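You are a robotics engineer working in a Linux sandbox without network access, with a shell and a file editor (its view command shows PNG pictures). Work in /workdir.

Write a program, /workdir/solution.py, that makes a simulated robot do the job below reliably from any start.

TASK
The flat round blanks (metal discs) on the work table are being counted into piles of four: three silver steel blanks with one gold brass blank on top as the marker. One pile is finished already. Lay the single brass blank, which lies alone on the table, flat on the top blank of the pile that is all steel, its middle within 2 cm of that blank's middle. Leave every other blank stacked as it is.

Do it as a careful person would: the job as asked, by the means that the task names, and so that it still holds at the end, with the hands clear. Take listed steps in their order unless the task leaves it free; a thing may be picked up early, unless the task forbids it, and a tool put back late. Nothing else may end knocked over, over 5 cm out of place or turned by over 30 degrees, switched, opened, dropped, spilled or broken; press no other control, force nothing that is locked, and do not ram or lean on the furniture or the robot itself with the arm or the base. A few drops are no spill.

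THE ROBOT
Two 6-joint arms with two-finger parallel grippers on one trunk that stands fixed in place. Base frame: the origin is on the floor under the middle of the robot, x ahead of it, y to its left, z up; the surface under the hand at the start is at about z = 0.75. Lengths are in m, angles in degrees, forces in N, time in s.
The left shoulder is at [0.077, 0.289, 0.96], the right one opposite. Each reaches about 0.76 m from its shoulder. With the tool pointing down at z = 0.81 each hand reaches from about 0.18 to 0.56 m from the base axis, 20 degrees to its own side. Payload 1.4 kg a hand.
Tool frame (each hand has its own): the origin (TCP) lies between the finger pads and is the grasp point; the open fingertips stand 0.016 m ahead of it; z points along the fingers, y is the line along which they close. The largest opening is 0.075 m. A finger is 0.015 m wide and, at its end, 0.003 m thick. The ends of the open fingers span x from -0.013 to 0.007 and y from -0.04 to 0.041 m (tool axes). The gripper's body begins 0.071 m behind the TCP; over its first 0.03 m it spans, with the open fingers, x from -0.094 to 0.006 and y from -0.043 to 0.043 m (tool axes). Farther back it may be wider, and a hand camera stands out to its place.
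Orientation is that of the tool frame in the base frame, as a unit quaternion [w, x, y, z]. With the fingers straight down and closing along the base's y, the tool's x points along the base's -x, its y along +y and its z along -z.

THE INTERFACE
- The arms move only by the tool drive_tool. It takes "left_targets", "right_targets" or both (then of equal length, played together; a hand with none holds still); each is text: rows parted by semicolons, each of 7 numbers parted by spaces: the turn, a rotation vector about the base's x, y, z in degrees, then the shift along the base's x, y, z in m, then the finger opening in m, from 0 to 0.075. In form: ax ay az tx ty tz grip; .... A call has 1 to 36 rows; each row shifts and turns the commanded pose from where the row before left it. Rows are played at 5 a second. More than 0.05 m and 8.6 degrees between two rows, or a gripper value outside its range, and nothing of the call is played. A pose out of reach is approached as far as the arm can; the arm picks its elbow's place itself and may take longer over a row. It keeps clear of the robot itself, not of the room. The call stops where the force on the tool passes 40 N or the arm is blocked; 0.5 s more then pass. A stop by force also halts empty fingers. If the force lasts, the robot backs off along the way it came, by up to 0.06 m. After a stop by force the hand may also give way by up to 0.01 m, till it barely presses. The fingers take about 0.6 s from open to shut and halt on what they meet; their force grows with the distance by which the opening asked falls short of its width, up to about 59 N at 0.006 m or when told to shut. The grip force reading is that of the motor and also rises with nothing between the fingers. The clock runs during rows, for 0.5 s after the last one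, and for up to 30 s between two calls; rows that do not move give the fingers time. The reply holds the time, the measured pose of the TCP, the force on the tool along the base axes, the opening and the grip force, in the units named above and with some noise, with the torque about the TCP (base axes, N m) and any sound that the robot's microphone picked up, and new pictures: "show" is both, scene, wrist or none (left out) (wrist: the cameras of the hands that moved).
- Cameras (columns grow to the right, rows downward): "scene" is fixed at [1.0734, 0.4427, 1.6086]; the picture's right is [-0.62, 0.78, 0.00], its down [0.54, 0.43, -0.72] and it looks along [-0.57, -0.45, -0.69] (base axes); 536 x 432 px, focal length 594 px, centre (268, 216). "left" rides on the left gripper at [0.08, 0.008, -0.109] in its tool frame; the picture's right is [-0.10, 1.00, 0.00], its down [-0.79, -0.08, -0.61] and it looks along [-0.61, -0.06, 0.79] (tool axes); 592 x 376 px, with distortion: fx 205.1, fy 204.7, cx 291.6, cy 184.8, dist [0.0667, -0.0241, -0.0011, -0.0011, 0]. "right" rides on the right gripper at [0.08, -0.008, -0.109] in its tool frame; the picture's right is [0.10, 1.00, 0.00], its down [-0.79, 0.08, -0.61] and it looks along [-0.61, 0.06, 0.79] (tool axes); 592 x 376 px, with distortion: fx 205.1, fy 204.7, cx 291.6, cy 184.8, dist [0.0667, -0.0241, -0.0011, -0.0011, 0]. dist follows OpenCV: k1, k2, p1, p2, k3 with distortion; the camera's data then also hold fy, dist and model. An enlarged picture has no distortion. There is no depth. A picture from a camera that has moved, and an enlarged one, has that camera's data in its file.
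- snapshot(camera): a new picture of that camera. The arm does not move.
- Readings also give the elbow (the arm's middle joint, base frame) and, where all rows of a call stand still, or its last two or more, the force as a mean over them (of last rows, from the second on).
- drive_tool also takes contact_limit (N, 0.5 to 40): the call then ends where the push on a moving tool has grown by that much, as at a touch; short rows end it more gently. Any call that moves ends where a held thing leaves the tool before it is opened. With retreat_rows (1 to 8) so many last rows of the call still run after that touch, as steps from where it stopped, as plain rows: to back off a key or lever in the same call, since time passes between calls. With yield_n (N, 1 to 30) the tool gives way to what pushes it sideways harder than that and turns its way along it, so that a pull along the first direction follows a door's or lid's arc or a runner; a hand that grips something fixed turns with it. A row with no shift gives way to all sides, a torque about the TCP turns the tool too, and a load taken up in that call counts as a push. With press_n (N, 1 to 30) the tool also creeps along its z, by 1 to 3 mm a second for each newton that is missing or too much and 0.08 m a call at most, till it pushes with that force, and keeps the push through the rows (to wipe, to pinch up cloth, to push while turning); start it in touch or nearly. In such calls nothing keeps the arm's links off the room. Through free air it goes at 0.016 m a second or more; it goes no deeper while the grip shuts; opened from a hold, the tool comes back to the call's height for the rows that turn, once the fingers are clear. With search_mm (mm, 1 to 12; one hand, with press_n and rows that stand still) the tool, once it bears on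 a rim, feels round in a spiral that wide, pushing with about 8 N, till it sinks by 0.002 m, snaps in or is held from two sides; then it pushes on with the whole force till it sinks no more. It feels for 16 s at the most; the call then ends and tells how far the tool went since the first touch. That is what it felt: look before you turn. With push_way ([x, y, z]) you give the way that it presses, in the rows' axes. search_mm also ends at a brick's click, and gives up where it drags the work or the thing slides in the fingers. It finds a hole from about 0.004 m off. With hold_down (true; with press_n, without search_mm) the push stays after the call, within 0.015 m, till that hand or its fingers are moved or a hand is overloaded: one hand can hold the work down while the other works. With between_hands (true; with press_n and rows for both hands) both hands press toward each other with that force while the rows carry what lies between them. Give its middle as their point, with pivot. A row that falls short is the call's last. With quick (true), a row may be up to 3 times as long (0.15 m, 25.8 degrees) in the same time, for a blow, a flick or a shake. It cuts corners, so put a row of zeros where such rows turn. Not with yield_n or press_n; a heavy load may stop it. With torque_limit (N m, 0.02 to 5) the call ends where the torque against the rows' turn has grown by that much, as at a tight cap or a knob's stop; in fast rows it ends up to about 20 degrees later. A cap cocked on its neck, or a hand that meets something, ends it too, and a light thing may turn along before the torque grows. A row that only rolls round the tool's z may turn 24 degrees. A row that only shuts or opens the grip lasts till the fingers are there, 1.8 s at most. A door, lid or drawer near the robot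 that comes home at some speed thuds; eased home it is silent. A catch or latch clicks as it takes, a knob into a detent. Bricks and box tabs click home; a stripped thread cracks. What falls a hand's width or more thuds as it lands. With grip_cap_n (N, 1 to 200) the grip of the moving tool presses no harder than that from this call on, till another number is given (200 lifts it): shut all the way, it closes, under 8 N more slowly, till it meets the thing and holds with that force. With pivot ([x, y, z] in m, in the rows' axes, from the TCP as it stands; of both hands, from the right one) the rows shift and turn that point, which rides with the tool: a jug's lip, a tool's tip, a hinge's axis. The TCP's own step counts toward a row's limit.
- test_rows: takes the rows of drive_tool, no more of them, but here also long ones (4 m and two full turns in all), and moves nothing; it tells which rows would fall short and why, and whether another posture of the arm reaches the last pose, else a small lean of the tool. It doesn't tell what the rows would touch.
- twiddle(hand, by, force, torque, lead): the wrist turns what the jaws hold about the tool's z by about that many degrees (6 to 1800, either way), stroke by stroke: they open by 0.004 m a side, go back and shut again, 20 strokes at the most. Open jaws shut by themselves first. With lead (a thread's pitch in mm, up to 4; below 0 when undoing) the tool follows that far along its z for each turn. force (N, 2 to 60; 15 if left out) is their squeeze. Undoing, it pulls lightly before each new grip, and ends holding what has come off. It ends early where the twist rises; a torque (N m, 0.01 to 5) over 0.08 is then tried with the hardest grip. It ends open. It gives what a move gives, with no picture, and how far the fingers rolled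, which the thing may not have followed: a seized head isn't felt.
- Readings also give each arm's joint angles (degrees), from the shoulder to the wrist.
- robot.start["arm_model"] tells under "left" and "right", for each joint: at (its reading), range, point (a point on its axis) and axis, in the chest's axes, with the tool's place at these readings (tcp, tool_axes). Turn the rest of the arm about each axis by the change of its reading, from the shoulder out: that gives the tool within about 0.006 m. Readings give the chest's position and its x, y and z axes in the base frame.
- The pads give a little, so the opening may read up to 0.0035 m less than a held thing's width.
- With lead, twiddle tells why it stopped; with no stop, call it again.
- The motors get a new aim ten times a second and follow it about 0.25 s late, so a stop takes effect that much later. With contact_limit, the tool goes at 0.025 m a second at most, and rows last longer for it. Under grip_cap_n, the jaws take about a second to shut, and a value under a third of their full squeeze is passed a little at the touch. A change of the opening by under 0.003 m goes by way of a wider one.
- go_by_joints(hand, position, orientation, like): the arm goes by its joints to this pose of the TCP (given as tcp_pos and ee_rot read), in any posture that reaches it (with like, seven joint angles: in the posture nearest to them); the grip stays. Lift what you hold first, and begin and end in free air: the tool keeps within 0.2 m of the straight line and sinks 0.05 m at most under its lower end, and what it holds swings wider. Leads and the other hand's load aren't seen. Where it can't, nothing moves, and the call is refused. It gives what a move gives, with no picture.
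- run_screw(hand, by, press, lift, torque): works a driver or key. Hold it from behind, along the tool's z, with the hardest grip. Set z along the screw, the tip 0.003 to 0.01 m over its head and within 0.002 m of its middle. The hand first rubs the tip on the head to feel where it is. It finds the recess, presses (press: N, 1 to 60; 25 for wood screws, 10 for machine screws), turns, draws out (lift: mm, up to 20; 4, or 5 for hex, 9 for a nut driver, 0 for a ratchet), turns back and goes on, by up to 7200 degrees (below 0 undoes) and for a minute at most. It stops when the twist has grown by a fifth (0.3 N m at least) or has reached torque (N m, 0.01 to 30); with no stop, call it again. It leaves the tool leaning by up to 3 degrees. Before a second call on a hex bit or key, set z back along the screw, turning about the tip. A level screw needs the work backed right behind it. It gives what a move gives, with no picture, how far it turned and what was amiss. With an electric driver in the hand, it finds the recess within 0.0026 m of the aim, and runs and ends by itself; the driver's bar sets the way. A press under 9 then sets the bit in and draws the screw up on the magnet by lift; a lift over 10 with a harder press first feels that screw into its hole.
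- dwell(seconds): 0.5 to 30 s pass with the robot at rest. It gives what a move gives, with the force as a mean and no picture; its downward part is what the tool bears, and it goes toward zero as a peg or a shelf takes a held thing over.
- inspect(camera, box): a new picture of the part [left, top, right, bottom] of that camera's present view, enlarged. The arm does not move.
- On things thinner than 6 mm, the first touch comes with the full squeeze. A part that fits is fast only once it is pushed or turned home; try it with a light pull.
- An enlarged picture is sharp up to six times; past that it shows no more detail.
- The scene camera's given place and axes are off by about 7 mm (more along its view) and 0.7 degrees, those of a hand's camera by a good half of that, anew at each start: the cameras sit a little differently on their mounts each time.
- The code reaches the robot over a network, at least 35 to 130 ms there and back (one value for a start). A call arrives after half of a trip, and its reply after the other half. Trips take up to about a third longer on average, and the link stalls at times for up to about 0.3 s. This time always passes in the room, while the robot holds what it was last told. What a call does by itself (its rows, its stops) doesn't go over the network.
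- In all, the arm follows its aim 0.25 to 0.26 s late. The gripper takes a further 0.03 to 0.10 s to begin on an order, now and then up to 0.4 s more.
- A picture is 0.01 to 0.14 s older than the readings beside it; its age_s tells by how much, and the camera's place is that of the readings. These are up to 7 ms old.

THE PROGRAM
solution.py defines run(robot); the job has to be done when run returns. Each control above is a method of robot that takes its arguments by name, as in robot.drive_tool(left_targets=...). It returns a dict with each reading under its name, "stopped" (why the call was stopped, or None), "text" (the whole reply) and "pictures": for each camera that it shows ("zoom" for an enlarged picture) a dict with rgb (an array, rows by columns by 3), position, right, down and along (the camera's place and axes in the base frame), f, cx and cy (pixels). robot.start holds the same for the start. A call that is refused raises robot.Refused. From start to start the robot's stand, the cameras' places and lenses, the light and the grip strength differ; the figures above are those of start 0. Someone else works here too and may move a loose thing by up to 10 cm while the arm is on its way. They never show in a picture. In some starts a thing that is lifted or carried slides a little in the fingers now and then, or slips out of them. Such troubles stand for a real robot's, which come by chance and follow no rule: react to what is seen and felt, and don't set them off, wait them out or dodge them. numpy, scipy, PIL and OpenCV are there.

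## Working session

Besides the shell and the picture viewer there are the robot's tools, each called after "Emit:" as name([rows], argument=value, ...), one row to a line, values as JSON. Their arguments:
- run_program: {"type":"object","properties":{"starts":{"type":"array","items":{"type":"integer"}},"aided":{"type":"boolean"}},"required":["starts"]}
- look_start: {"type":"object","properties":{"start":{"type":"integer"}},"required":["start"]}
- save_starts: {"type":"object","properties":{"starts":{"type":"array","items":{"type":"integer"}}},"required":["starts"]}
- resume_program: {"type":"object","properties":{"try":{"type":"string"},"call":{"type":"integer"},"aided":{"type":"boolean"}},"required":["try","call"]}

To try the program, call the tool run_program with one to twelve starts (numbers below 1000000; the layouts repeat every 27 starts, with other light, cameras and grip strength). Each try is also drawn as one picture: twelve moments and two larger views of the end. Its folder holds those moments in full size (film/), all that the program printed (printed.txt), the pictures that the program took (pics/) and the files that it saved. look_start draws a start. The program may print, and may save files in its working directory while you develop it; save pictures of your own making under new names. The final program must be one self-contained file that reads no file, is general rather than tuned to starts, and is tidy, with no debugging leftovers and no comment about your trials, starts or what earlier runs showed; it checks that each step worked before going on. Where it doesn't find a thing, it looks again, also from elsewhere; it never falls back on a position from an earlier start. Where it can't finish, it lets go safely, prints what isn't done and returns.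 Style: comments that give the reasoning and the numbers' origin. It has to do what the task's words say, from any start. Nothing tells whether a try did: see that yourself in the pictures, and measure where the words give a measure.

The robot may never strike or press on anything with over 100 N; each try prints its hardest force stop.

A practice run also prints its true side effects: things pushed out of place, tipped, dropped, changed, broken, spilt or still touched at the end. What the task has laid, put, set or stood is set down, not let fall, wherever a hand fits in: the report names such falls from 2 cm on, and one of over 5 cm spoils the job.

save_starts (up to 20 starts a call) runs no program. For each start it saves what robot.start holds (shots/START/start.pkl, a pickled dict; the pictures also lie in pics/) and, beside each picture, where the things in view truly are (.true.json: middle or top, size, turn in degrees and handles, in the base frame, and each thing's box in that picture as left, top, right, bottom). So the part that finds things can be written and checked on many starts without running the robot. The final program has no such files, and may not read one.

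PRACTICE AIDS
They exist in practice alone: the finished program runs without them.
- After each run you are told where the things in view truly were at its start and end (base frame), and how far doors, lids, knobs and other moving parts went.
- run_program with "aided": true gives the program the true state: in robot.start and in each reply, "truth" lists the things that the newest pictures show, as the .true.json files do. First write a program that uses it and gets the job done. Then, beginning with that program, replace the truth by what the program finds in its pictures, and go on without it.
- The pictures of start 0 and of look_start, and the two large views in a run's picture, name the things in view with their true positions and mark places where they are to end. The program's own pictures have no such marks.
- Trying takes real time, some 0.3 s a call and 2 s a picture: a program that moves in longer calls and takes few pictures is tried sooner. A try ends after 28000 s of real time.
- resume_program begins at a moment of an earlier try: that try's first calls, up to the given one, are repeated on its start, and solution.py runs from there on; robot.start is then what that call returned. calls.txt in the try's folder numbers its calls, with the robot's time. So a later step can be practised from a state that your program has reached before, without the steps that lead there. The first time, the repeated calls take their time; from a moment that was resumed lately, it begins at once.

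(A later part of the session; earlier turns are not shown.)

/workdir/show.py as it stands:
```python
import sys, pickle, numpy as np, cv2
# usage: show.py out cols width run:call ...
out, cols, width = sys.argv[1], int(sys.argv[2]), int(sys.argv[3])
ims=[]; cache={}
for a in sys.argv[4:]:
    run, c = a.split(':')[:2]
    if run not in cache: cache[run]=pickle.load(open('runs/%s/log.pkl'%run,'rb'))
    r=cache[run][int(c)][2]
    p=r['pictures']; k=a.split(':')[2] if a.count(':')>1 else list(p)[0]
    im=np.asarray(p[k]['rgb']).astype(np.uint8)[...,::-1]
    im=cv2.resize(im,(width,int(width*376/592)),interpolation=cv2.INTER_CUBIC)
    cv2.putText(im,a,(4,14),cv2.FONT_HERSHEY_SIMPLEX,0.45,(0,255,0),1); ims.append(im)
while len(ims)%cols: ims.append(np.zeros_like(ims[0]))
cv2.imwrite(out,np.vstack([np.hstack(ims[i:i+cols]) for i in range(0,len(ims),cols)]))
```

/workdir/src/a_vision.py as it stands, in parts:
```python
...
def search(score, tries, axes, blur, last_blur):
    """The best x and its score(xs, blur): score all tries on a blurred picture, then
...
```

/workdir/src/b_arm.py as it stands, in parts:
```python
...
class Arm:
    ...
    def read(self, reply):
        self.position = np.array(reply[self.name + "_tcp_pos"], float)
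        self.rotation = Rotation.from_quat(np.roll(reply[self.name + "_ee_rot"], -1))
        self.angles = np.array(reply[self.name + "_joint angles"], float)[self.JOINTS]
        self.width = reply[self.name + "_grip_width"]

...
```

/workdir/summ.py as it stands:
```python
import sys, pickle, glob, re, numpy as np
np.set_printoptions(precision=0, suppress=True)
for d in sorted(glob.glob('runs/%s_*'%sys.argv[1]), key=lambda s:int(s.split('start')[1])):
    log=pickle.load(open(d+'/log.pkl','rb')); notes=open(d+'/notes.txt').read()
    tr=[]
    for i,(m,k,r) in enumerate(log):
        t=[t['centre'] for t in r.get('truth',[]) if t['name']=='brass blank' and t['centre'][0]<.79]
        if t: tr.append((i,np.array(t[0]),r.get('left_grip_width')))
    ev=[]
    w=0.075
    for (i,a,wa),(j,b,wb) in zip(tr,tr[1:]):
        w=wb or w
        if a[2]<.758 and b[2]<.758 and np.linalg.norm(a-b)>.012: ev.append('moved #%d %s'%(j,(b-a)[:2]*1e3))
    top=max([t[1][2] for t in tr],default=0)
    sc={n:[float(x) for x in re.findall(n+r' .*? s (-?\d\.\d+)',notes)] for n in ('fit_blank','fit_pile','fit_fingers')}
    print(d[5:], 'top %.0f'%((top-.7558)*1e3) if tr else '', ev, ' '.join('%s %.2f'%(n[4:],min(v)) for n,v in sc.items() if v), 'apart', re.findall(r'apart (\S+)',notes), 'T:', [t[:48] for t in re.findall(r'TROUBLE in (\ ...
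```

Emit:
run_program(starts=[9,11,12,15,16,17,18,19], aided=true)

```text
start 9: the program ran to its end; ended at 336 s after 219 calls; force stops 0; side effects: brass blank tipped; picture: runs/010_start9/film.png
truly, at the start (base frame, m): brass blank middle [0.516, -0.092, 0.756], turned -135.0 degrees; steel blank middle [0.651, 0.014, 0.779], turned -135.0 degrees; white measure button middle [0.414, -0.443, 0.776], slid to -0.0 (shut 0.0, open 0.004); gauge probe middle [0.506, -0.484, 0.975], slid to 0.0 (shut 0.0, open 0.11); steel blank middle [0.651, 0.014, 0.767], turned -135.0 degrees; steel blank middle [0.651, 0.014, 0.756], turned -135.0 degrees; green wheel button middle [0.332, -0.537, 0.814], slid to -0.0 (shut 0.0, open 0.004); second table drawer middle [0.561, -0.033, 0.63], slid to 0.0 (shut 0.0, open 0.34); third table drawer middle [0.21, -0.385, 0.63], slid to 0.0 (shut 0.0, open 0.34); red stop button middle [0.293, -0.576, 0.814], slid to -0.0 (shut 0.0, open 0.004)
truly, at the end (base frame, m): brass blank middle [0.632, -0.016, 0.775], turned 17.0 degrees; steel blank middle [0.66, 0.024, 0.779], turned -137.0 degrees; steel blank middle [0.652, 0.019, 0.767], turned -137.0 degrees; steel blank middle [0.651, 0.018, 0.756], turned -137.0 degrees; second table drawer middle [0.561, -0.033, 0.63], slid to 0.0 (shut 0.0, open 0.34)
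truly, parts that move: white measure button slides from 0 (shut) to 4 (open) mm: -0 at the start, -0 to -0 on the way, -0 at the end; gauge probe slides from 0 (shut) to 110 (open) mm: 0 at the start, 0 to 0 on the way, 0 at the end; green wheel button slides from 0 (shut) to 4 (open) mm: -0 at the start, -0 to -0 on the way, -0 at the end; second table drawer slides from 0 (shut) to 340 (open) mm: 0 at the start, 0 to 0 on the way, 0 at the end; third table drawer slides from 0 (shut) to 340 (open) mm: 0 at the start, 0 to 0 on the way, 0 at the end; red stop button slides from 0 (shut) to 4 (open) mm: -0 at the start, -0 to -0 on the way, -0 at the end; first table drawer slides from 0 (shut) to 340 (open) mm: 0 at the start, 0 to 0 on the way, 0 at the end; blue cycle button slides from 0 (shut) to 4 (open) mm: -0 at the start, -0 to -0 on the way, -0 at the end
Trouble: the left arm was stopped: stopped in row 9 (left hand): the held thing left the tool; the commanded pose is now the measured one
Trouble: the left arm was stopped: stopped in row 1 (left hand): the held thing left the tool; the commanded pose is now the measured one
Trouble: the left arm was stopped: stopped in row 5 (left hand): the held thing left the tool; the commanded pose is now the measured one
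Trouble: the left arm was stopped: stopped in row 13 (left hand): the held thing left the tool; the commanded pose is now the measured one
Trouble: the fingers did not shut on the brass blank
Trouble: the lone brass blank is not to be seen within reach
Trouble: the lone brass blank is not to be seen within reach
Trouble: the lone brass blank is not to be seen within reach
Trouble: the lone brass blank is not to be seen within reach
Trouble: the lone brass blank is not to be seen within reach
Not done: the brass blank is not known to lie on the steel pile; the lone brass blank is not to be seen within reach

start 11: the program ran to its end; ended at 65 s after 41 calls; force stops 0; side effects: none; picture: runs/010_start11/film.png
truly, at the start (base frame, m): brass blank middle [0.481, -0.056, 0.756], turned -135.0 degrees; steel blank middle [0.615, 0.05, 0.779], turned -135.0 degrees; white measure button middle [0.379, -0.407, 0.776], slid to -0.0 (shut 0.0, open 0.004); gauge probe middle [0.47, -0.449, 0.975], slid to 0.0 (shut 0.0, open 0.11); steel blank middle [0.615, 0.05, 0.767], turned -135.0 degrees; steel blank middle [0.615, 0.05, 0.756], turned -135.0 degrees; second table drawer middle [0.526, 0.002, 0.63], slid to 0.0 (shut 0.0, open 0.34); green wheel button middle [0.297, -0.502, 0.814], slid to -0.0 (shut 0.0, open 0.004); third table drawer middle [0.175, -0.349, 0.63], slid to 0.0 (shut 0.0, open 0.34); red stop button middle [0.258, -0.541, 0.814], slid to -0.0 (shut 0.0, open 0.004)
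truly, at the end (base frame, m): brass blank middle [0.613, 0.052, 0.791], turned -122.0 degrees; steel blank middle [0.615, 0.05, 0.779], turned -135.0 degrees; steel blank middle [0.615, 0.05, 0.767], turned -135.0 degrees; steel blank middle [0.615, 0.05, 0.756], turned -135.0 degrees; gauge probe middle [0.47, -0.449, 0.975], slid to 0.0 (shut 0.0, open 0.11); second table drawer middle [0.526, 0.002, 0.63], slid to 0.0 (shut 0.0, open 0.34); white measure button middle [0.379, -0.407, 0.776], slid to -0.0 (shut 0.0, open 0.004); green wheel button middle [0.297, -0.502, 0.814], slid to -0.0 (shut 0.0, open 0.004); red stop button middle [0.258, -0.541, 0.814], slid to -0.0 (shut 0.0, open 0.004); blue cycle button middle [0.219, -0.58, 0.814], slid to -0.0 (shut 0.0, open 0.004); brass blank middle [0.827, 0.092, 0.791], turned -135.0 degrees; steel blank middle [0.827, 0.092, 0.779], turned -135.0 degrees; steel blank middle [0.827, 0.092, 0.767], turned -135.0 degrees; steel blank middle [0.827, 0.092, 0.756], turned -135.0 degrees; aluminium bearing housing middle [0.771, -0.092, 0.775], turned -117.0 degrees; yellow reset button middle [0.261, -0.621, 0.814], slid to -0.0 (shut 0.0, open 0.004)
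truly, parts that move: white measure button slides from 0 (shut) to 4 (open) mm: -0 at the start, -0 to -0 on the way, -0 at the end; gauge probe slides from 0 (shut) to 110 (open) mm: 0 at the start, 0 to 0 on the way, 0 at the end; second table drawer slides from 0 (shut) to 340 (open) mm: 0 at the start, 0 to 0 on the way, 0 at the end; green wheel button slides from 0 (shut) to 4 (open) mm: -0 at the start, -0 to -0 on the way, -0 at the end; third table drawer slides from 0 (shut) to 340 (open) mm: 0 at the start, 0 to 0 on the way, 0 at the end; red stop button slides from 0 (shut) to 4 (open) mm: -0 at the start, -0 to -0 on the way, -0 at the end; blue cycle button slides from 0 (shut) to 4 (open) mm: -0 at the start, -0 to -0 on the way, -0 at the end; yellow reset button slides from 0 (shut) to 4 (open) mm: -0 at the start, -0 to -0 on the way, -0 at the end
The brass blank lies on the steel pile.

start 12: the program ran to its end; ended at 279 s after 177 calls; force stops 0; side effects: none; picture: runs/010_start12/film.png
truly, at the start (base frame, m): brass blank middle [0.516, -0.021, 0.756], turned -135.0 degrees; steel blank middle [0.651, 0.085, 0.779], turned -135.0 degrees; white measure button middle [0.414, -0.372, 0.776], slid to -0.0 (shut 0.0, open 0.004); steel blank middle [0.651, 0.085, 0.767], turned -135.0 degrees; steel blank middle [0.651, 0.085, 0.756], turned -135.0 degrees; gauge probe middle [0.506, -0.414, 0.975], slid to 0.0 (shut 0.0, open 0.11); second table drawer middle [0.561, 0.038, 0.63], slid to 0.0 (shut 0.0, open 0.34); green wheel button middle [0.332, -0.467, 0.814], slid to -0.0 (shut 0.0, open 0.004); third table drawer middle [0.21, -0.314, 0.63], slid to 0.0 (shut 0.0, open 0.34)
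truly, at the end (base frame, m): brass blank middle [0.653, 0.085, 0.791], turned -113.0 degrees; steel blank middle [0.651, 0.085, 0.779], turned -135.0 degrees; steel blank middle [0.651, 0.085, 0.767], turned -135.0 degrees; steel blank middle [0.651, 0.085, 0.756], turned -135.0 degrees; green wheel button middle [0.332, -0.467, 0.814], slid to -0.0 (shut 0.0, open 0.004); second table drawer middle [0.561, 0.038, 0.63], slid to 0.0 (shut 0.0, open 0.34); white measure button middle [0.414, -0.372, 0.776], slid to -0.0 (shut 0.0, open 0.004); red stop button middle [0.293, -0.506, 0.814], slid to -0.0 (shut 0.0, open 0.004); blue cycle button middle [0.255, -0.544, 0.814], slid to -0.0 (shut 0.0, open 0.004); yellow reset button middle [0.296, -0.586, 0.814], slid to -0.0 (shut 0.0, open 0.004); hatch switch middle [0.205, -0.594, 0.822], turned to 0.0 degrees (shut 0.0, open 90.0); brass blank middle [0.863, 0.127, 0.791], turned -135.0 degrees; steel blank middle [0.863, 0.127, 0.779], turned -135.0 degrees; steel blank middle [0.863, 0.127, 0.767], turned -135.0 degrees; aluminium bearing housing middle [0.806, -0.057, 0.775], turned -117.0 degrees; steel blank middle [0.863, 0.127, 0.756], turned -135.0 degrees
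truly, parts that move: white measure button slides from 0 (shut) to 4 (open) mm: -0 at the start, -0 to -0 on the way, -0 at the end; gauge probe slides from 0 (shut) to 110 (open) mm: 0 at the start, 0 to 0 on the way, 0 at the end; second table drawer slides from 0 (shut) to 340 (open) mm: 0 at the start, 0 to 0 on the way, 0 at the end; green wheel button slides from 0 (shut) to 4 (open) mm: -0 at the start, -0 to -0 on the way, -0 at the end; third table drawer slides from 0 (shut) to 340 (open) mm: 0 at the start, 0 to 0 on the way, 0 at the end; red stop button slides from 0 (shut) to 4 (open) mm: -0 at the start, -0 to -0 on the way, -0 at the end; blue cycle button slides from 0 (shut) to 4 (open) mm: -0 at the start, -0 to -0 on the way, -0 at the end; yellow reset button slides from 0 (shut) to 4 (open) mm: -0 at the start, -0 to -0 on the way, -0 at the end
Trouble: the pile is not seen where it was
Trouble: the pile is not seen where it was
Trouble: the pile is not seen where it was
Trouble: the pile is not seen where it was
Trouble: the pile is not seen where it was
The brass blank lies on the steel pile.

start 15: the program ran to its end; ended at 133 s after 85 calls; force stops 0; side effects: none; picture: runs/010_start15/film.png
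truly, at the start (base frame, m): brass blank middle [0.481, -0.057, 0.756], turned -135.0 degrees; steel blank middle [0.615, 0.049, 0.779], turned -135.0 degrees; white measure button middle [0.379, -0.407, 0.776], slid to -0.0 (shut 0.0, open 0.004); steel blank middle [0.615, 0.049, 0.767], turned -135.0 degrees; steel blank middle [0.615, 0.049, 0.756], turned -135.0 degrees; gauge probe middle [0.47, -0.449, 0.975], slid to 0.0 (shut 0.0, open 0.11); second table drawer middle [0.526, 0.002, 0.63], slid to 0.0 (shut 0.0, open 0.34); third table drawer middle [0.174, -0.349, 0.63], slid to 0.0 (shut 0.0, open 0.34); aluminium bearing housing middle [0.771, -0.092, 0.775], turned -117.0 degrees
truly, at the end (base frame, m): brass blank middle [0.616, 0.047, 0.791], turned -121.0 degrees; steel blank middle [0.615, 0.049, 0.779], turned -135.0 degrees; steel blank middle [0.615, 0.049, 0.767], turned -135.0 degrees; steel blank middle [0.615, 0.049, 0.756], turned -135.0 degrees; gauge probe middle [0.47, -0.449, 0.975], slid to 0.0 (shut 0.0, open 0.11); second table drawer middle [0.526, 0.002, 0.63], slid to 0.0 (shut 0.0, open 0.34); white measure button middle [0.379, -0.407, 0.776], slid to -0.0 (shut 0.0, open 0.004); green wheel button middle [0.297, -0.502, 0.814], slid to -0.0 (shut 0.0, open 0.004); red stop button middle [0.258, -0.541, 0.814], slid to -0.0 (shut 0.0, open 0.004); blue cycle button middle [0.219, -0.58, 0.814], slid to -0.0 (shut 0.0, open 0.004); brass blank middle [0.827, 0.092, 0.791], turned -135.0 degrees; steel blank middle [0.827, 0.092, 0.779], turned -135.0 degrees; steel blank middle [0.827, 0.092, 0.767], turned -135.0 degrees; steel blank middle [0.827, 0.092, 0.756], turned -135.0 degrees; aluminium bearing housing middle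 [0.771, -0.092, 0.775], turned -117.0 degrees; yellow reset button middle [0.261, -0.622, 0.814], slid to -0.0 (shut 0.0, open 0.004)
truly, parts that move: white measure button slides from 0 (shut) to 4 (open) mm: -0 at the start, -0 to -0 on the way, -0 at the end; gauge probe slides from 0 (shut) to 110 (open) mm: 0 at the start, 0 to 0 on the way, 0 at the end; second table drawer slides from 0 (shut) to 340 (open) mm: 0 at the start, 0 to 0 on the way, 0 at the end; third table drawer slides from 0 (shut) to 340 (open) mm: 0 at the start, 0 to 0 on the way, 0 at the end; first table drawer slides from 0 (shut) to 340 (open) mm: 0 at the start, 0 to 0 on the way, 0 at the end; green wheel button slides from 0 (shut) to 4 (open) mm: -0 at the start, -0 to -0 on the way, -0 at the end; red stop button slides from 0 (shut) to 4 (open) mm: -0 at the start, -0 to -0 on the way, -0 at the end; blue cycle button slides from 0 (shut) to 4 (open) mm: -0 at the start, -0 to -0 on the way, -0 at the end
Trouble: the left arm was stopped: stopped in row 9 (left hand): the held thing left the tool; the commanded pose is now the measured one
Trouble: the left arm was stopped: stopped in row 6 (left hand): the held thing left the tool; the commanded pose is now the measured one
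Trouble: the left arm was stopped: stopped in row 6 (left hand): the held thing left the tool; the commanded pose is now the measured one
The brass blank lies on the steel pile.

start 16: the program ran to its end; ended at 66 s after 41 calls; force stops 0; side effects: none; picture: runs/010_start16/film.png
truly, at the start (base frame, m): brass blank middle [0.516, -0.021, 0.756], turned -135.0 degrees; steel blank middle [0.651, 0.085, 0.779], turned -135.0 degrees; white measure button middle [0.414, -0.372, 0.776], slid to -0.0 (shut 0.0, open 0.004); gauge probe middle [0.506, -0.414, 0.975], slid to 0.0 (shut 0.0, open 0.11); green wheel button middle [0.332, -0.467, 0.814], slid to -0.0 (shut 0.0, open 0.004); third table drawer middle [0.21, -0.314, 0.63], slid to 0.0 (shut 0.0, open 0.34); second table drawer middle [0.561, 0.038, 0.63], slid to 0.0 (shut 0.0, open 0.34); steel blank middle [0.651, 0.085, 0.767], turned -135.0 degrees; steel blank middle [0.651, 0.085, 0.756], turned -135.0 degrees
truly, at the end (base frame, m): brass blank middle [0.647, 0.087, 0.791], turned -120.0 degrees; steel blank middle [0.651, 0.085, 0.779], turned -135.0 degrees; steel blank middle [0.651, 0.085, 0.767], turned -135.0 degrees; steel blank middle [0.651, 0.085, 0.756], turned -135.0 degrees; green wheel button middle [0.332, -0.467, 0.814], slid to -0.0 (shut 0.0, open 0.004); second table drawer middle [0.561, 0.038, 0.63], slid to 0.0 (shut 0.0, open 0.34); red stop button middle [0.293, -0.506, 0.814], slid to -0.0 (shut 0.0, open 0.004); white measure button middle [0.414, -0.372, 0.776], slid to -0.0 (shut 0.0, open 0.004); blue cycle button middle [0.255, -0.544, 0.814], slid to -0.0 (shut 0.0, open 0.004); yellow reset button middle [0.296, -0.586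, 0.814], slid to -0.0 (shut 0.0, open 0.004); hatch switch middle [0.205, -0.594, 0.822], turned to 0.0 degrees (shut 0.0, open 90.0); brass blank middle [0.863, 0.127, 0.791], turned -135.0 degrees; steel blank middle [0.863, 0.127, 0.779], turned -135.0 degrees; steel blank middle [0.863, 0.127, 0.767], turned -135.0 degrees; aluminium bearing housing middle [0.806, -0.057, 0.775], turned -117.0 degrees; steel blank middle [0.863, 0.127, 0.756], turned -135.0 degrees
truly, parts that move: white measure button slides from 0 (shut) to 4 (open) mm: -0 at the start, -0 to -0 on the way, -0 at the end; gauge probe slides from 0 (shut) to 110 (open) mm: 0 at the start, 0 to 0 on the way, 0 at the end; green wheel button slides from 0 (shut) to 4 (open) mm: -0 at the start, -0 to -0 on the way, -0 at the end; third table drawer slides from 0 (shut) to 340 (open) mm: 0 at the start, 0 to 0 on the way, 0 at the end; second table drawer slides from 0 (shut) to 340 (open) mm: 0 at the start, 0 to 0 on the way, 0 at the end; first table drawer slides from 0 (shut) to 340 (open) mm: 0 at the start, 0 to 0 on the way, 0 at the end; red stop button slides from 0 (shut) to 4 (open) mm: -0 at the start, -0 to -0 on the way, -0 at the end; blue cycle button slides from 0 (shut) to 4 (open) mm: -0 at the start, -0 to -0 on the way, -0 at the end
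The brass blank lies on the steel pile.

start 17: the program ran to its end; ended at 153 s after 103 calls; force stops 0; side effects: none; picture: runs/010_start17/film.png
truly, at the start (base frame, m): brass blank middle [0.481, -0.056, 0.756], turned -135.0 degrees; steel blank middle [0.615, 0.05, 0.779], turned -135.0 degrees; gauge probe middle [0.47, -0.449, 0.975], slid to 0.0 (shut 0.0, open 0.11); white measure button middle [0.379, -0.407, 0.776], slid to -0.0 (shut 0.0, open 0.004); steel blank middle [0.615, 0.05, 0.767], turned -135.0 degrees; steel blank middle [0.615, 0.05, 0.756], turned -135.0 degrees; green wheel button middle [0.297, -0.502, 0.814], slid to -0.0 (shut 0.0, open 0.004); second table drawer middle [0.526, 0.002, 0.63], slid to 0.0 (shut 0.0, open 0.34); third table drawer middle [0.175, -0.349, 0.63], slid to 0.0 (shut 0.0, open 0.34); red stop button middle [0.258, -0.541, 0.814], slid to -0.0 (shut 0.0, open 0.004)
truly, at the end (base frame, m): brass blank middle [0.619, 0.05, 0.791], turned -125.0 degrees; steel blank middle [0.615, 0.05, 0.779], turned -135.0 degrees; steel blank middle [0.615, 0.05, 0.767], turned -135.0 degrees; steel blank middle [0.615, 0.05, 0.756], turned -135.0 degrees; second table drawer middle [0.526, 0.002, 0.63], slid to 0.0 (shut 0.0, open 0.34); white measure button middle [0.379, -0.407, 0.776], slid to -0.0 (shut 0.0, open 0.004); green wheel button middle [0.297, -0.502, 0.814], slid to -0.0 (shut 0.0, open 0.004); red stop button middle [0.258, -0.541, 0.814], slid to -0.0 (shut 0.0, open 0.004); blue cycle button middle [0.219, -0.58, 0.814], slid to -0.0 (shut 0.0, open 0.004); brass blank middle [0.827, 0.092, 0.791], turned -135.0 degrees; steel blank middle [0.827, 0.092, 0.779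], turned -135.0 degrees; steel blank middle [0.827, 0.092, 0.767], turned -135.0 degrees; steel blank middle [0.827, 0.092, 0.756], turned -135.0 degrees; aluminium bearing housing middle [0.771, -0.092, 0.775], turned -117.0 degrees; yellow reset button middle [0.261, -0.621, 0.814], slid to -0.0 (shut 0.0, open 0.004); hatch switch middle [0.17, -0.629, 0.822], turned to 0.0 degrees (shut 0.0, open 90.0)
truly, parts that move: gauge probe slides from 0 (shut) to 110 (open) mm: 0 at the start, 0 to 0 on the way, 0 at the end; white measure button slides from 0 (shut) to 4 (open) mm: -0 at the start, -0 to -0 on the way, -0 at the end; green wheel button slides from 0 (shut) to 4 (open) mm: -0 at the start, -0 to -0 on the way, -0 at the end; second table drawer slides from 0 (shut) to 340 (open) mm: 0 at the start, 0 to 0 on the way, 0 at the end; third table drawer slides from 0 (shut) to 340 (open) mm: 0 at the start, 0 to 0 on the way, 0 at the end; red stop button slides from 0 (shut) to 4 (open) mm: -0 at the start, -0 to -0 on the way, -0 at the end; blue cycle button slides from 0 (shut) to 4 (open) mm: -0 at the start, -0 to -0 on the way, -0 at the end; yellow reset button slides from 0 (shut) to 4 (open) mm: -0 at the start, -0 to -0 on the way, -0 at the end
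Trouble: the left arm was stopped: stopped in row 9 (left hand): the held thing left the tool; the commanded pose is now the measured one
Trouble: the left arm was stopped: stopped in row 4 (left hand): the held thing left the tool; the commanded pose is now the measured one
Trouble: the left arm was stopped: stopped in row 4 (left hand): the held thing left the tool; the commanded pose is now the measured one
The brass blank lies on the steel pile.

start 18: the program ran to its end; ended at 75 s after 48 calls; force stops 0; side effects: none; picture: runs/010_start18/film.png
truly, at the start (base frame, m): brass blank middle [0.481, -0.056, 0.756], turned -135.0 degrees; steel blank middle [0.615, 0.05, 0.779], turned -135.0 degrees; white measure button middle [0.379, -0.407, 0.776], slid to -0.0 (shut 0.0, open 0.004); gauge probe middle [0.47, -0.449, 0.975], slid to 0.0 (shut 0.0, open 0.11); steel blank middle [0.615, 0.05, 0.767], turned -135.0 degrees; steel blank middle [0.615, 0.05, 0.756], turned -135.0 degrees; green wheel button middle [0.297, -0.502, 0.814], slid to -0.0 (shut 0.0, open 0.004); second table drawer middle [0.526, 0.002, 0.63], slid to 0.0 (shut 0.0, open 0.34); third table drawer middle [0.175, -0.349, 0.63], slid to 0.0 (shut 0.0, open 0.34); red stop button middle [0.258, -0.541, 0.814], slid to -0.0 (shut 0.0, open 0.004)
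truly, at the end (base frame, m): brass blank middle [0.615, 0.05, 0.791], turned -118.0 degrees; steel blank middle [0.615, 0.049, 0.779], turned -135.0 degrees; steel blank middle [0.615, 0.05, 0.767], turned -135.0 degrees; steel blank middle [0.615, 0.05, 0.756], turned -135.0 degrees; second table drawer middle [0.526, 0.002, 0.63], slid to 0.0 (shut 0.0, open 0.34); white measure button middle [0.379, -0.407, 0.776], slid to -0.0 (shut 0.0, open 0.004); green wheel button middle [0.297, -0.502, 0.814], slid to -0.0 (shut 0.0, open 0.004); red stop button middle [0.258, -0.541, 0.814], slid to -0.0 (shut 0.0, open 0.004); blue cycle button middle [0.219, -0.58, 0.814], slid to -0.0 (shut 0.0, open 0.004); brass blank middle [0.827, 0.092, 0.791], turned -135.0 degrees; steel blank middle [0.827, 0.092, 0.779], turned -135.0 degrees; steel blank middle [0.827, 0.092, 0.767], turned -135.0 degrees; steel blank middle [0.827, 0.092, 0.756], turned -135.0 degrees; aluminium bearing housing middle [0.771, -0.092, 0.775], turned -117.0 degrees; yellow reset button middle [0.261, -0.621, 0.814], slid to -0.0 (shut 0.0, open 0.004); third table drawer middle [0.175, -0.349, 0.63], slid to 0.0 (shut 0.0, open 0.34)
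truly, parts that move: white measure button slides from 0 (shut) to 4 (open) mm: -0 at the start, -0 to -0 on the way, -0 at the end; gauge probe slides from 0 (shut) to 110 (open) mm: 0 at the start, 0 to 0 on the way, 0 at the end; green wheel button slides from 0 (shut) to 4 (open) mm: -0 at the start, -0 to -0 on the way, -0 at the end; second table drawer slides from 0 (shut) to 340 (open) mm: 0 at the start, 0 to 0 on the way, 0 at the end; third table drawer slides from 0 (shut) to 340 (open) mm: 0 at the start, 0 to 0 on the way, 0 at the end; red stop button slides from 0 (shut) to 4 (open) mm: -0 at the start, -0 to -0 on the way, -0 at the end; first table drawer slides from 0 (shut) to 340 (open) mm: 0 at the start, 0 to 0 on the way, 0 at the end; blue cycle button slides from 0 (shut) to 4 (open) mm: -0 at the start, -0 to -0 on the way, -0 at the end
The brass blank lies on the steel pile.

start 19: the program ran to its end; ended at 60 s after 38 calls; force stops 0; side effects: none; picture: runs/010_start19/film.png
truly, at the start (base frame, m): brass blank middle [0.481, -0.057, 0.756], turned -135.0 degrees; steel blank middle [0.615, 0.049, 0.779], turned -135.0 degrees; white measure button middle [0.379, -0.407, 0.776], slid to -0.0 (shut 0.0, open 0.004); steel blank middle [0.615, 0.049, 0.767], turned -135.0 degrees; gauge probe middle [0.47, -0.449, 0.975], slid to 0.0 (shut 0.0, open 0.11); steel blank middle [0.615, 0.049, 0.756], turned -135.0 degrees; second table drawer middle [0.526, 0.002, 0.63], slid to 0.0 (shut 0.0, open 0.34); green wheel button middle [0.297, -0.502, 0.814], slid to -0.0 (shut 0.0, open 0.004); third table drawer middle [0.174, -0.349, 0.63], slid to 0.0 (shut 0.0, open 0.34); aluminium bearing housing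 middle [0.771, -0.092, 0.775], turned -117.0 degrees; red stop button middle [0.258, -0.541, 0.814], slid to -0.0 (shut 0.0, open 0.004)
truly, at the end (base frame, m): brass blank middle [0.616, 0.048, 0.791], turned -120.0 degrees; steel blank middle [0.615, 0.049, 0.779], turned -135.0 degrees; steel blank middle [0.615, 0.049, 0.767], turned -135.0 degrees; steel blank middle [0.615, 0.049, 0.756], turned -135.0 degrees; gauge probe middle [0.47, -0.449, 0.975], slid to 0.0 (shut 0.0, open 0.11); white measure button middle [0.379, -0.407, 0.776], slid to -0.0 (shut 0.0, open 0.004); green wheel button middle [0.297, -0.502, 0.814], slid to -0.0 (shut 0.0, open 0.004); second table drawer middle [0.526, 0.002, 0.63], slid to 0.0 (shut 0.0, open 0.34); red stop button middle [0.258, -0.541, 0.814], slid to -0.0 (shut 0.0, open 0.004); blue cycle button middle [0.219, -0.58, 0.814], slid to -0.0 (shut 0.0, open 0.004); brass blank middle [0.827, 0.092, 0.791], turned -135.0 degrees; steel blank middle [0.827, 0.092, 0.779], turned -135.0 degrees; steel blank middle [0.827, 0.092, 0.767], turned -135.0 degrees; aluminium bearing housing middle [0.771, -0.092, 0.775], turned -117.0 degrees; steel blank middle [0.827, 0.092, 0.756], turned -135.0 degrees; yellow reset button middle [0.261, -0.622, 0.814], slid to -0.0 (shut 0.0, open 0.004)
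truly, parts that move: white measure button slides from 0 (shut) to 4 (open) mm: -0 at the start, -0 to -0 on the way, -0 at the end; gauge probe slides from 0 (shut) to 110 (open) mm: 0 at the start, 0 to 0 on the way, 0 at the end; second table drawer slides from 0 (shut) to 340 (open) mm: 0 at the start, 0 to 0 on the way, 0 at the end; green wheel button slides from 0 (shut) to 4 (open) mm: -0 at the start, -0 to -0 on the way, -0 at the end; third table drawer slides from 0 (shut) to 340 (open) mm: 0 at the start, 0 to 0 on the way, 0 at the end; red stop button slides from 0 (shut) to 4 (open) mm: -0 at the start, -0 to -0 on the way, -0 at the end; blue cycle button slides from 0 (shut) to 4 (open) mm: -0 at the start, -0 to -0 on the way, -0 at the end; hatch switch turns from 0 (shut) to 90 (open) degrees: 0 at the start, 0 to 0 on the way, 0 at the end
The brass blank lies on the steel pile.
```

```bash
cd /workdir; python3 summ.py 010 | cut -c1-200; sed -e 's/ elbow.*w / w /' -e 's/ bias.*//' -e 's/: the held thing.*//' runs/010_start9/notes.txt | awk '/^grasp/{n++} n>=4' | head -62 | cut -c1-110; echo; grep -A1 -B1 'fit_pile' runs/010_start12/notes.txt | grep -E 'fit_pile|TROUBLE' | cut -c1-70 | head -16
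```

```text
010_start9 top 37 [] blank 0.00 pile 0.15 fingers 0.45 apart ['100.4', '97.2', '90.3'] T: ['bring_near_pile the left arm was stopped: stoppe', 'carry the left arm was stopped: stopped in row 1', 'carr
010_start11 top 46 ['moved #10 [ 31. -59.]', 'moved #11 [ 16. -29.]'] blank 0.50 pile 0.38 fingers 0.52 apart ['100.0', '2.9'] T: []
010_start12 top 47 ['moved #10 [-55. -33.]'] blank 0.16 pile 0.01 fingers 0.37 apart ['97.4', '2.6'] T: ['see_pile_and_held the pile is not seen where it ', 'see_pile_and_held the pile is not seen whe
010_start15 top 48 [] blank 0.52 pile 0.44 fingers 0.61 apart ['93.6', '3.2'] T: ['bring_near_pile the left arm was stopped: stoppe', 'grasp the left arm was stopped: stopped in row 6', 'grasp the lef
010_start16 top 47 [] blank 0.56 pile 0.06 fingers 0.41 apart ['80.6', '5.2', '1.3'] T: []
010_start17 top 37 [] blank 0.49 pile 0.39 fingers 0.34 apart ['100.4', '83.6', '82.8', '86.4', '1.8'] T: ['carry the left arm was stopped: stopped in row 9', 'carry the left arm was stopped: stopped 
010_start18 top 50 ['moved #11 [ 66. -44.]'] blank 0.54 pile 0.37 fingers 0.76 apart ['98.9', '5.6', '1.2'] T: []
010_start19 top 44 [] blank 0.46 pile 0.38 fingers 0.46 apart ['94.5', '8.0', '3.1'] T: []
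grasp
  move l t 128.3 by [ 0. 0. 22.] err [-0.8 -1.4 -2.4] 0.1deg w 0.048
   #83 fit_blank [575.1 -33.3 766.8] n [2.7 0.3] s 0.55 true [576. -37. 774.]
  held [-5.2 0.9 -0.8] lean -44.6 roll 0.2
bring_near_pile
   #84 fit_blank [574.6 -32.8 767.2] n [2.9 0.3] s 0.53 true [576. -37. 774.]
  held [-4.9 0.9 -1.5] lean -44.8 roll 0.3
   #85 fit_pile [650.3 17.2 773.8] s 0.59
  apart 90.3
carry
  move l t 132.5 by [ 0.  0. 20.5] err [-1.1 0.3 -2. ] 0.4deg w 0.048
STOP stopped in row 13 (left hand)
  move l t 135.6 by [77.1 49.3 2. ] err [ 3.5 -4.9 17.3] 3.1deg w 0.0
TROUBLE in carry the left arm was stopped: stopped in row 13 (left hand)
clear_hand
  move l t 139.2 by [ 0.  0. 31.3] err [ 0. -0.5 3. ] 0.3deg w 0.075
  move l t 141.8 by [-90.1 43.3 27.1] err [-2.3 1.1 -1.9] 0.5deg w 0.075
find_blank
   #92 fit_blank [604.4 -11.6 741.1] n [0. 0.] s 0.16 true [620. -8. 769.]
   #94 fit_blank [610.2 -4.6 761.2] n [-25.7 -17.7] s 0.63 true [620. -8. 769.]
plan left (46, 30, True)
approach
  move l t 148.2 by [ 9.1 -62.4 -28. ] err [-0.1 -2.  3.5] 0.6deg w 0.075
   #96 fit_blank [613.6 -6.9 756.1] n [-24.1 -17.6] s 0.55 true [620. -8. 769.]
   #97 fit_pile [661.  23.5 790.2] s 0.15
plan left (46, 30, True)
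line_up
  move l t 154.5 by [43.4 0.2 -3.5] err [1.4 0.6 1.5] 0.3deg w 0.075
  move l t 157.1 by [ -0.6 -0.5 -63.1] err [-2.7 -0.6 -3.8] 0.5deg w 0.075
   #100 fit_blank [619.3 -3.9 759. ] n [-25.9 -19.3] s 0.52 true [620. -8. 769.]
  move l t 160.7 by [8.4 3.5 6.7] err [1.8 1.8 2.7] 0.2deg w 0.075
   #102 fit_blank [618.1 -2.7 759.9] n [-25.  -19.3] s 0.56 true [620. -8. 769.]
  move l t 164.6 by [ -4.  -0.7 -20.7] err [-1. -0.9 -1.1] 0.3deg w 0.075
   #104 fit_blank [617.  -5.7 758.7] n [-25.4 -19.4] s 0.55 true [620. -8. 769.]
grasp
TROUBLE in grasp the fingers did not shut on the brass blank
clear_hand
  move l t 172.1 by [ 0.  0. 74.6] err [-0.3 -2.9 -1. ] 0.4deg w 0.0747
  move l t 175.5 by [-87.4 48.7 31. ] err [-0.9 2.6 -0.5] 0.5deg w 0.0747
find_blank
   #110 fit_blank [431.4 -13.7 518. ] n [0. 0.] s 0.00 true [632. -16. 775.]
   #110 fit_blank [ 835.5  13.3 1009.3] n [0. 0.] s -0.00 true [632. -16. 775.]
   #112 fit_blank [619.6 -2.4 762.5] n [ 0.1 -4. ] s 0.22 true [632. -16. 775.]
  move l t 182.1 by [-89.8 120.4 50.5] err [-0.1 0.5 1.1] 0.4deg w 0.0747
   #115 fit_blank [633.8 -26.1 744.8] n [-14.9  -5.4] s 0.25 true [632. -16. 775.]
  move l t 186.3 by [ -93. -146.5  -1.1] err [-0.7 -0.2 -2.6] 0.7deg w 0.0747
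   #119 fit_blank [607.5 -12.7 762.8] n [-14.5   2.7] s 0.08 true [632. -16. 775.]
   #119 fit_blank [965.7 -91.6 525.4] n [-9.7  4.4] s 0.16 true [632. -16. 775.]
   #120 fit_blank [853.1 56.6 751.7] n [ 4.3 -0.1] s 0.59 true [632. -16. 775.]
   #120 fit_blank [1389.8  29.  673.8] n [12.7  2.4] s 0.21 true [632. -16. 775.]
  move l t 196.5 by [-72.1 283.  72.6] err [ 1.1 1.3 -1.8] 0.5deg w 0.0747
  move r t 200.8 by [166.5 137.2 -69.9] err [ 3.  2. -4.6] 0.4deg w 0.075
   #125 fit_blank [666.1 17.4 778.1] n [-0.4 16.3] s 0.24 true [632. -16. 775.]
  move r t 205.0 by [-96.1 144.  4.6] err [ 0.9 -1.3 -1.2] 0.3deg w 0.075
   #129 fit_blank [677.9 31.1 749.2] n [4.3 5.4] s 0.07 true [632. -16. 775.]
TROUBLE in find_blank the lone brass blank is not to be seen within reach
clear_hand
find_blank
   #133 fit_blank [671.  29.3 753.2] n [4.8 6.5] s 0.09 true [632. -16. 775.]
  move r t 211.6 by [ -73.7 -281.5  71.2] err [ 1.  1.9 -0.6] 0.5deg w 0.075
  move l t 215.8 by [ 164.8 -138.1 -68.2] err [ 1.4 -1.6 3.3] 0.7deg w 0.0747
   #137 fit_blank [628.3 -26.6 746.7] n [-13.5  -7.1] s 0.26 true [632. -16. 775.]

   #4 fit_pile [ 617.4 -221.9 797.3] s 0.25
   #17 fit_pile [ 593. -246.9 785.6] s 0.06
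   #28 fit_pile [ 588.2 -252.5 788.9] s 0.05
TROUBLE in see_pile_and_held the pile is not seen where it was
   #39 fit_pile [ 620.8 -218.5 802.7] s 0.24
   #42 fit_pile [ 593. -250.  786.2] s 0.07
   #55 fit_pile [ 581.8 -248.5 787.5] s 0.05
TROUBLE in see_pile_and_held the pile is not seen where it was
   #66 fit_pile [ 617.4 -221.  797.8] s 0.25
   #69 fit_pile [ 582.7 -240.2 793.7] s 0.06
   #82 fit_pile [ 583. -247.2 788. ] s 0.05
TROUBLE in see_pile_and_held the pile is not seen where it was
   #93 fit_pile [ 618.2 -221.2 798.6] s 0.24
   #96 fit_pile [ 600.4 -251.7 784.9] s 0.08
   #109 fit_pile [ 589.4 -255.7 787.2] s 0.02
TROUBLE in see_pile_and_held the pile is not seen where it was
```

```bash
cd /workdir && python3 - <<'EOF'
import pickle, glob, numpy as np
for d in sorted(glob.glob('runs/0[01][60]_start*')):
    if d[5:8] not in ('006','010'): continue
    log=pickle.load(open(d+'/log.pkl','rb')); t0=None; out=[]; clock=0
    for i,(m,k,r) in enumerate(log):
        if m!='drive_tool': continue
        w=min(r['left_grip_width'],r['right_grip_width']); rows=list(k.values())[0].split(';'); clock=r['clock']
        if t0 is None and .04<w<.055: t0=clock
        elif t0 is not None and r['stopped']: out.append('SLIP %.1f'%(clock-t0)); t0=None
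        elif t0 is not None and w>.07: out.append('ok %.0f'%(clock-t0)); t0=None
    held=[l.split('held')[1].strip() for l in open(d+'/notes.txt') if l.startswith('  held')]
    print(d[5:], out)
EOF
grep -h '^  held\|^grasp' runs/010_start15/notes.txt runs/010_start17/notes.txt | tr '\n' '|' | cut -c1-900
```

```text
006_start1 ['ok 20']
006_start11 ['ok 22', 'SLIP 4.0', 'ok 19']
006_start12 ['ok 27', 'ok 31']
006_start14 ['ok 16']
006_start2 ['ok 23']
006_start3 ['ok 20']
006_start4 ['ok 20']
006_start5 ['ok 21']
006_start6 ['ok 20']
006_start7 ['ok 21']
006_start8 ['ok 20']
006_start9 ['SLIP 2.4', 'SLIP 2.5', 'ok 17']
010_start11 ['ok 20']
010_start12 ['ok 21', 'ok 22', 'ok 21', 'ok 21', 'ok 21', 'ok 20']
010_start15 ['SLIP 5.2', 'SLIP 2.5', 'SLIP 2.5', 'ok 18']
010_start16 ['ok 23']
010_start17 ['SLIP 11.0', 'SLIP 6.9', 'SLIP 6.6', 'ok 16']
010_start18 ['ok 22']
010_start19 ['ok 22']
010_start9 ['SLIP 5.0', 'SLIP 9.5', 'SLIP 7.3', 'SLIP 9.1']
grasp|  held [-1.9 0.2 -4.1] lean -30.7 roll -0.8|grasp|grasp|grasp|  held [-3.9 -0. -4.3] lean -31.3 roll -0.9|  held [-5.7 0.6 -1.4] lean -29.5 roll 0.5|  held [-5.2 0.1 -1.6] lean -29.6 roll -0.2|grasp|  held [ 1.5 0.3 -4.4] lean -31.8 roll -0.9|  held [ 1.4 0.6 -4.4] lean -31.8 roll -1.2|grasp|  held [-3.2 0.3 -3.6] lean -33.0 roll -0.3|  held [-3.1 0.3 -4.2] lean -33.1 roll -0.4|grasp|  held [-5.4 0.9 -1.2] lean -29.6 roll -0.2|  held [-5.3 0.9 -1.6] lean -29.6 roll -0.5|grasp|  held [-4.9 0.7 -3.1] lean -31.7 roll -0.3|  held [-5.7 0.6 -1.8] lean -30.3 roll -0.2|  held [-3.8 0.2 2.1] lean -30.5 roll 0.6|
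```

```bash
cd /workdir && grep -v '^  move' runs/010_start16/notes.txt | sed -n '1,9p' | cut -c1-80; python3 - <<'EOF'
import re,glob,numpy as np
f=lambda s: np.array(s.split(),float)
for d in sorted(glob.glob('runs/010_*')):
    L=open(d+'/notes.txt').read().split('\n'); pile=None; out=[]
    P={'9':(651,14),'11':(615,50),'12':(651,85),'15':(615,49),'16':(651,85),'17':(615,50),'18':(615,50),'19':(615,49)}[d.split('start')[1]]
    for i,l in enumerate(L):
        if l.startswith('  apart') and float(l.split()[1])>50:
            b=re.search(r'\[(.*?)\] n \[(.*?)\].*true \[(.*?)\]',L[i-3]); p=f(re.search(r'\[(.*?)\]',L[i-1])[1])
            out.append('%+.0f'%(float(l.split()[1])-np.linalg.norm(f(b[3])[:2]-P)))
    print(d[5:],'distance error at the waypoint',out)
EOF
python3 show.py v1.png 3 500 010_start12:3 010_start12:4 006_start12:2 010_start9:92 010_start9:96 010_start9:104
```

```text
find_blank
   #2 fit_blank [521.4 -11.3 752.4] n [0. 0.] s 0.57 true [516. -21. 756.]
find_pile
   #4 fit_pile [658.2 95.7 785.1] s 0.52
plan left (38, 0, True)
approach
   #7 fit_blank [526.8 -41. 764.7] n [-2.4  4.9] s 0.62 true [516. -21. 756.]
   #8 fit_fingers [-8.7 -1.7 8.6] s 0.41
   #9 fit_pile [637.1 81.4 780. ] s 0.06
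010_start11 distance error at the waypoint ['+0']
010_start12 distance error at the waypoint ['+1']
010_start15 distance error at the waypoint ['+0']
010_start16 distance error at the waypoint ['+0']
010_start17 distance error at the waypoint ['+1', '+1', '+1', '+2']
010_start18 distance error at the waypoint ['+0']
010_start19 distance error at the waypoint ['+1']
010_start9 distance error at the waypoint ['+1', '+0', '-0']
```

View /workdir/v1.png

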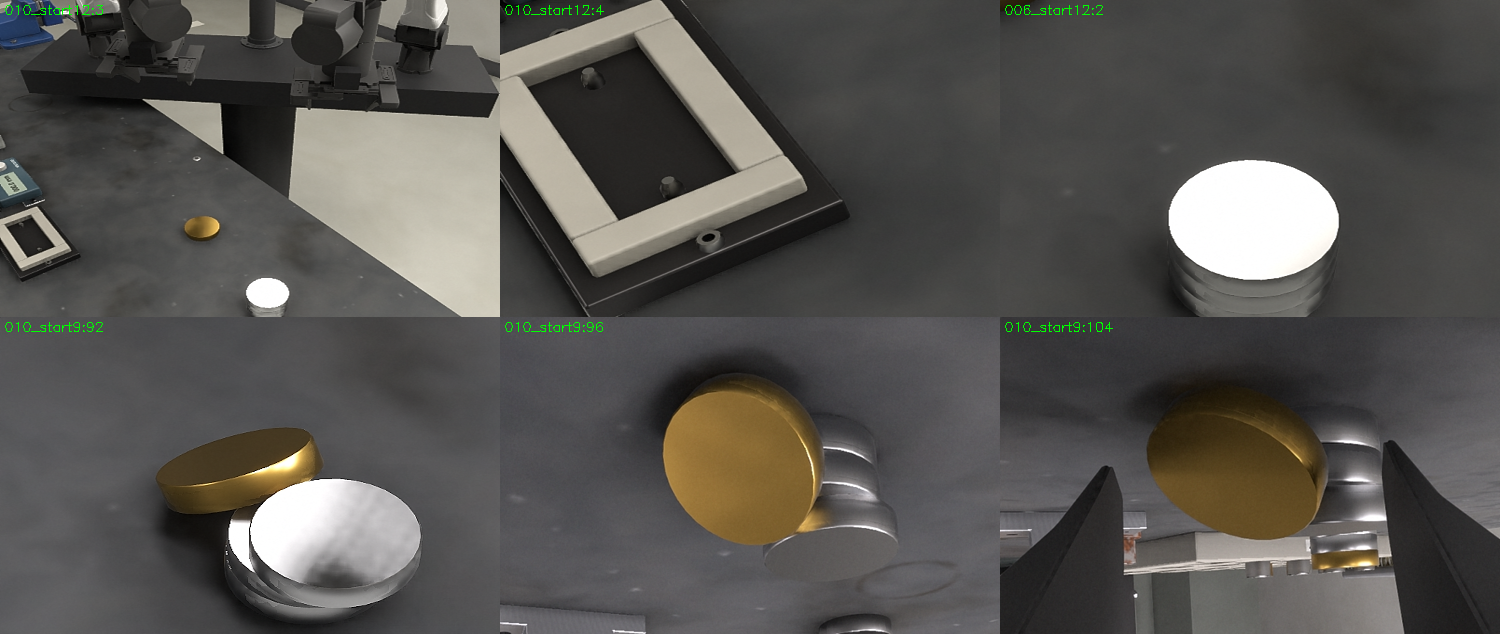

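```bash
cd /workdir && python3 - <<'EOF'
import pickle, numpy as np
log=pickle.load(open('runs/010_start9/log.pkl','rb'))
for i in range(85,111):
    m,k,r=log[i]
    t=[(x['name'][:2],*np.round(np.array(x['centre'])*1e3).astype(int).tolist()) for x in r.get('truth',[]) if 'blank' in x['name'] and x['centre'][0]<.79]
    if i in (85,87,92,104,105,106,110): print(i,m,r.get('left_grip_width'),r.get('left_force'),sorted(t))
print(log[87][2]['text'][-200:])
EOF
```

```text
85 inspect None None [('br', 576, -37, 775), ('st', 651, 14, 756), ('st', 651, 14, 767), ('st', 651, 14, 779)]
87 drive_tool 0.0 [4.9, -1.7, 0.3] [('br', 620, -8, 769), ('st', 651, 14, 756), ('st', 651, 15, 767), ('st', 659, 21, 779)]
92 inspect None None [('br', 620, -8, 769), ('st', 651, 14, 756), ('st', 651, 15, 767), ('st', 659, 21, 779)]
104 inspect None None [('br', 620, -8, 769), ('st', 651, 14, 756), ('st', 651, 15, 767), ('st', 659, 21, 779)]
105 drive_tool 0.0112 [-2.0, 0.9, 2.7] [('br', 632, -15, 775), ('st', 651, 18, 756), ('st', 652, 19, 767), ('st', 660, 24, 779)]
106 drive_tool 0.0747 [-3.8, 1.6, 1.8] [('br', 632, -16, 775), ('st', 651, 18, 756), ('st', 652, 19, 767), ('st', 660, 24, 779)]
110 inspect None None [('br', 632, -16, 775), ('st', 651, 18, 756), ('st', 652, 19, 767), ('st', 660, 24, 779)]
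: [-0.0, -0.0001, 0.9602]
chest axes: [[1.0, 0.0, 0.0001], [0.0, 1.0, 0.0], [-0.0001, 0.0, 1.0]]
stopped in row 13 (left hand): the held thing left the tool; the commanded pose is now the measured one
```

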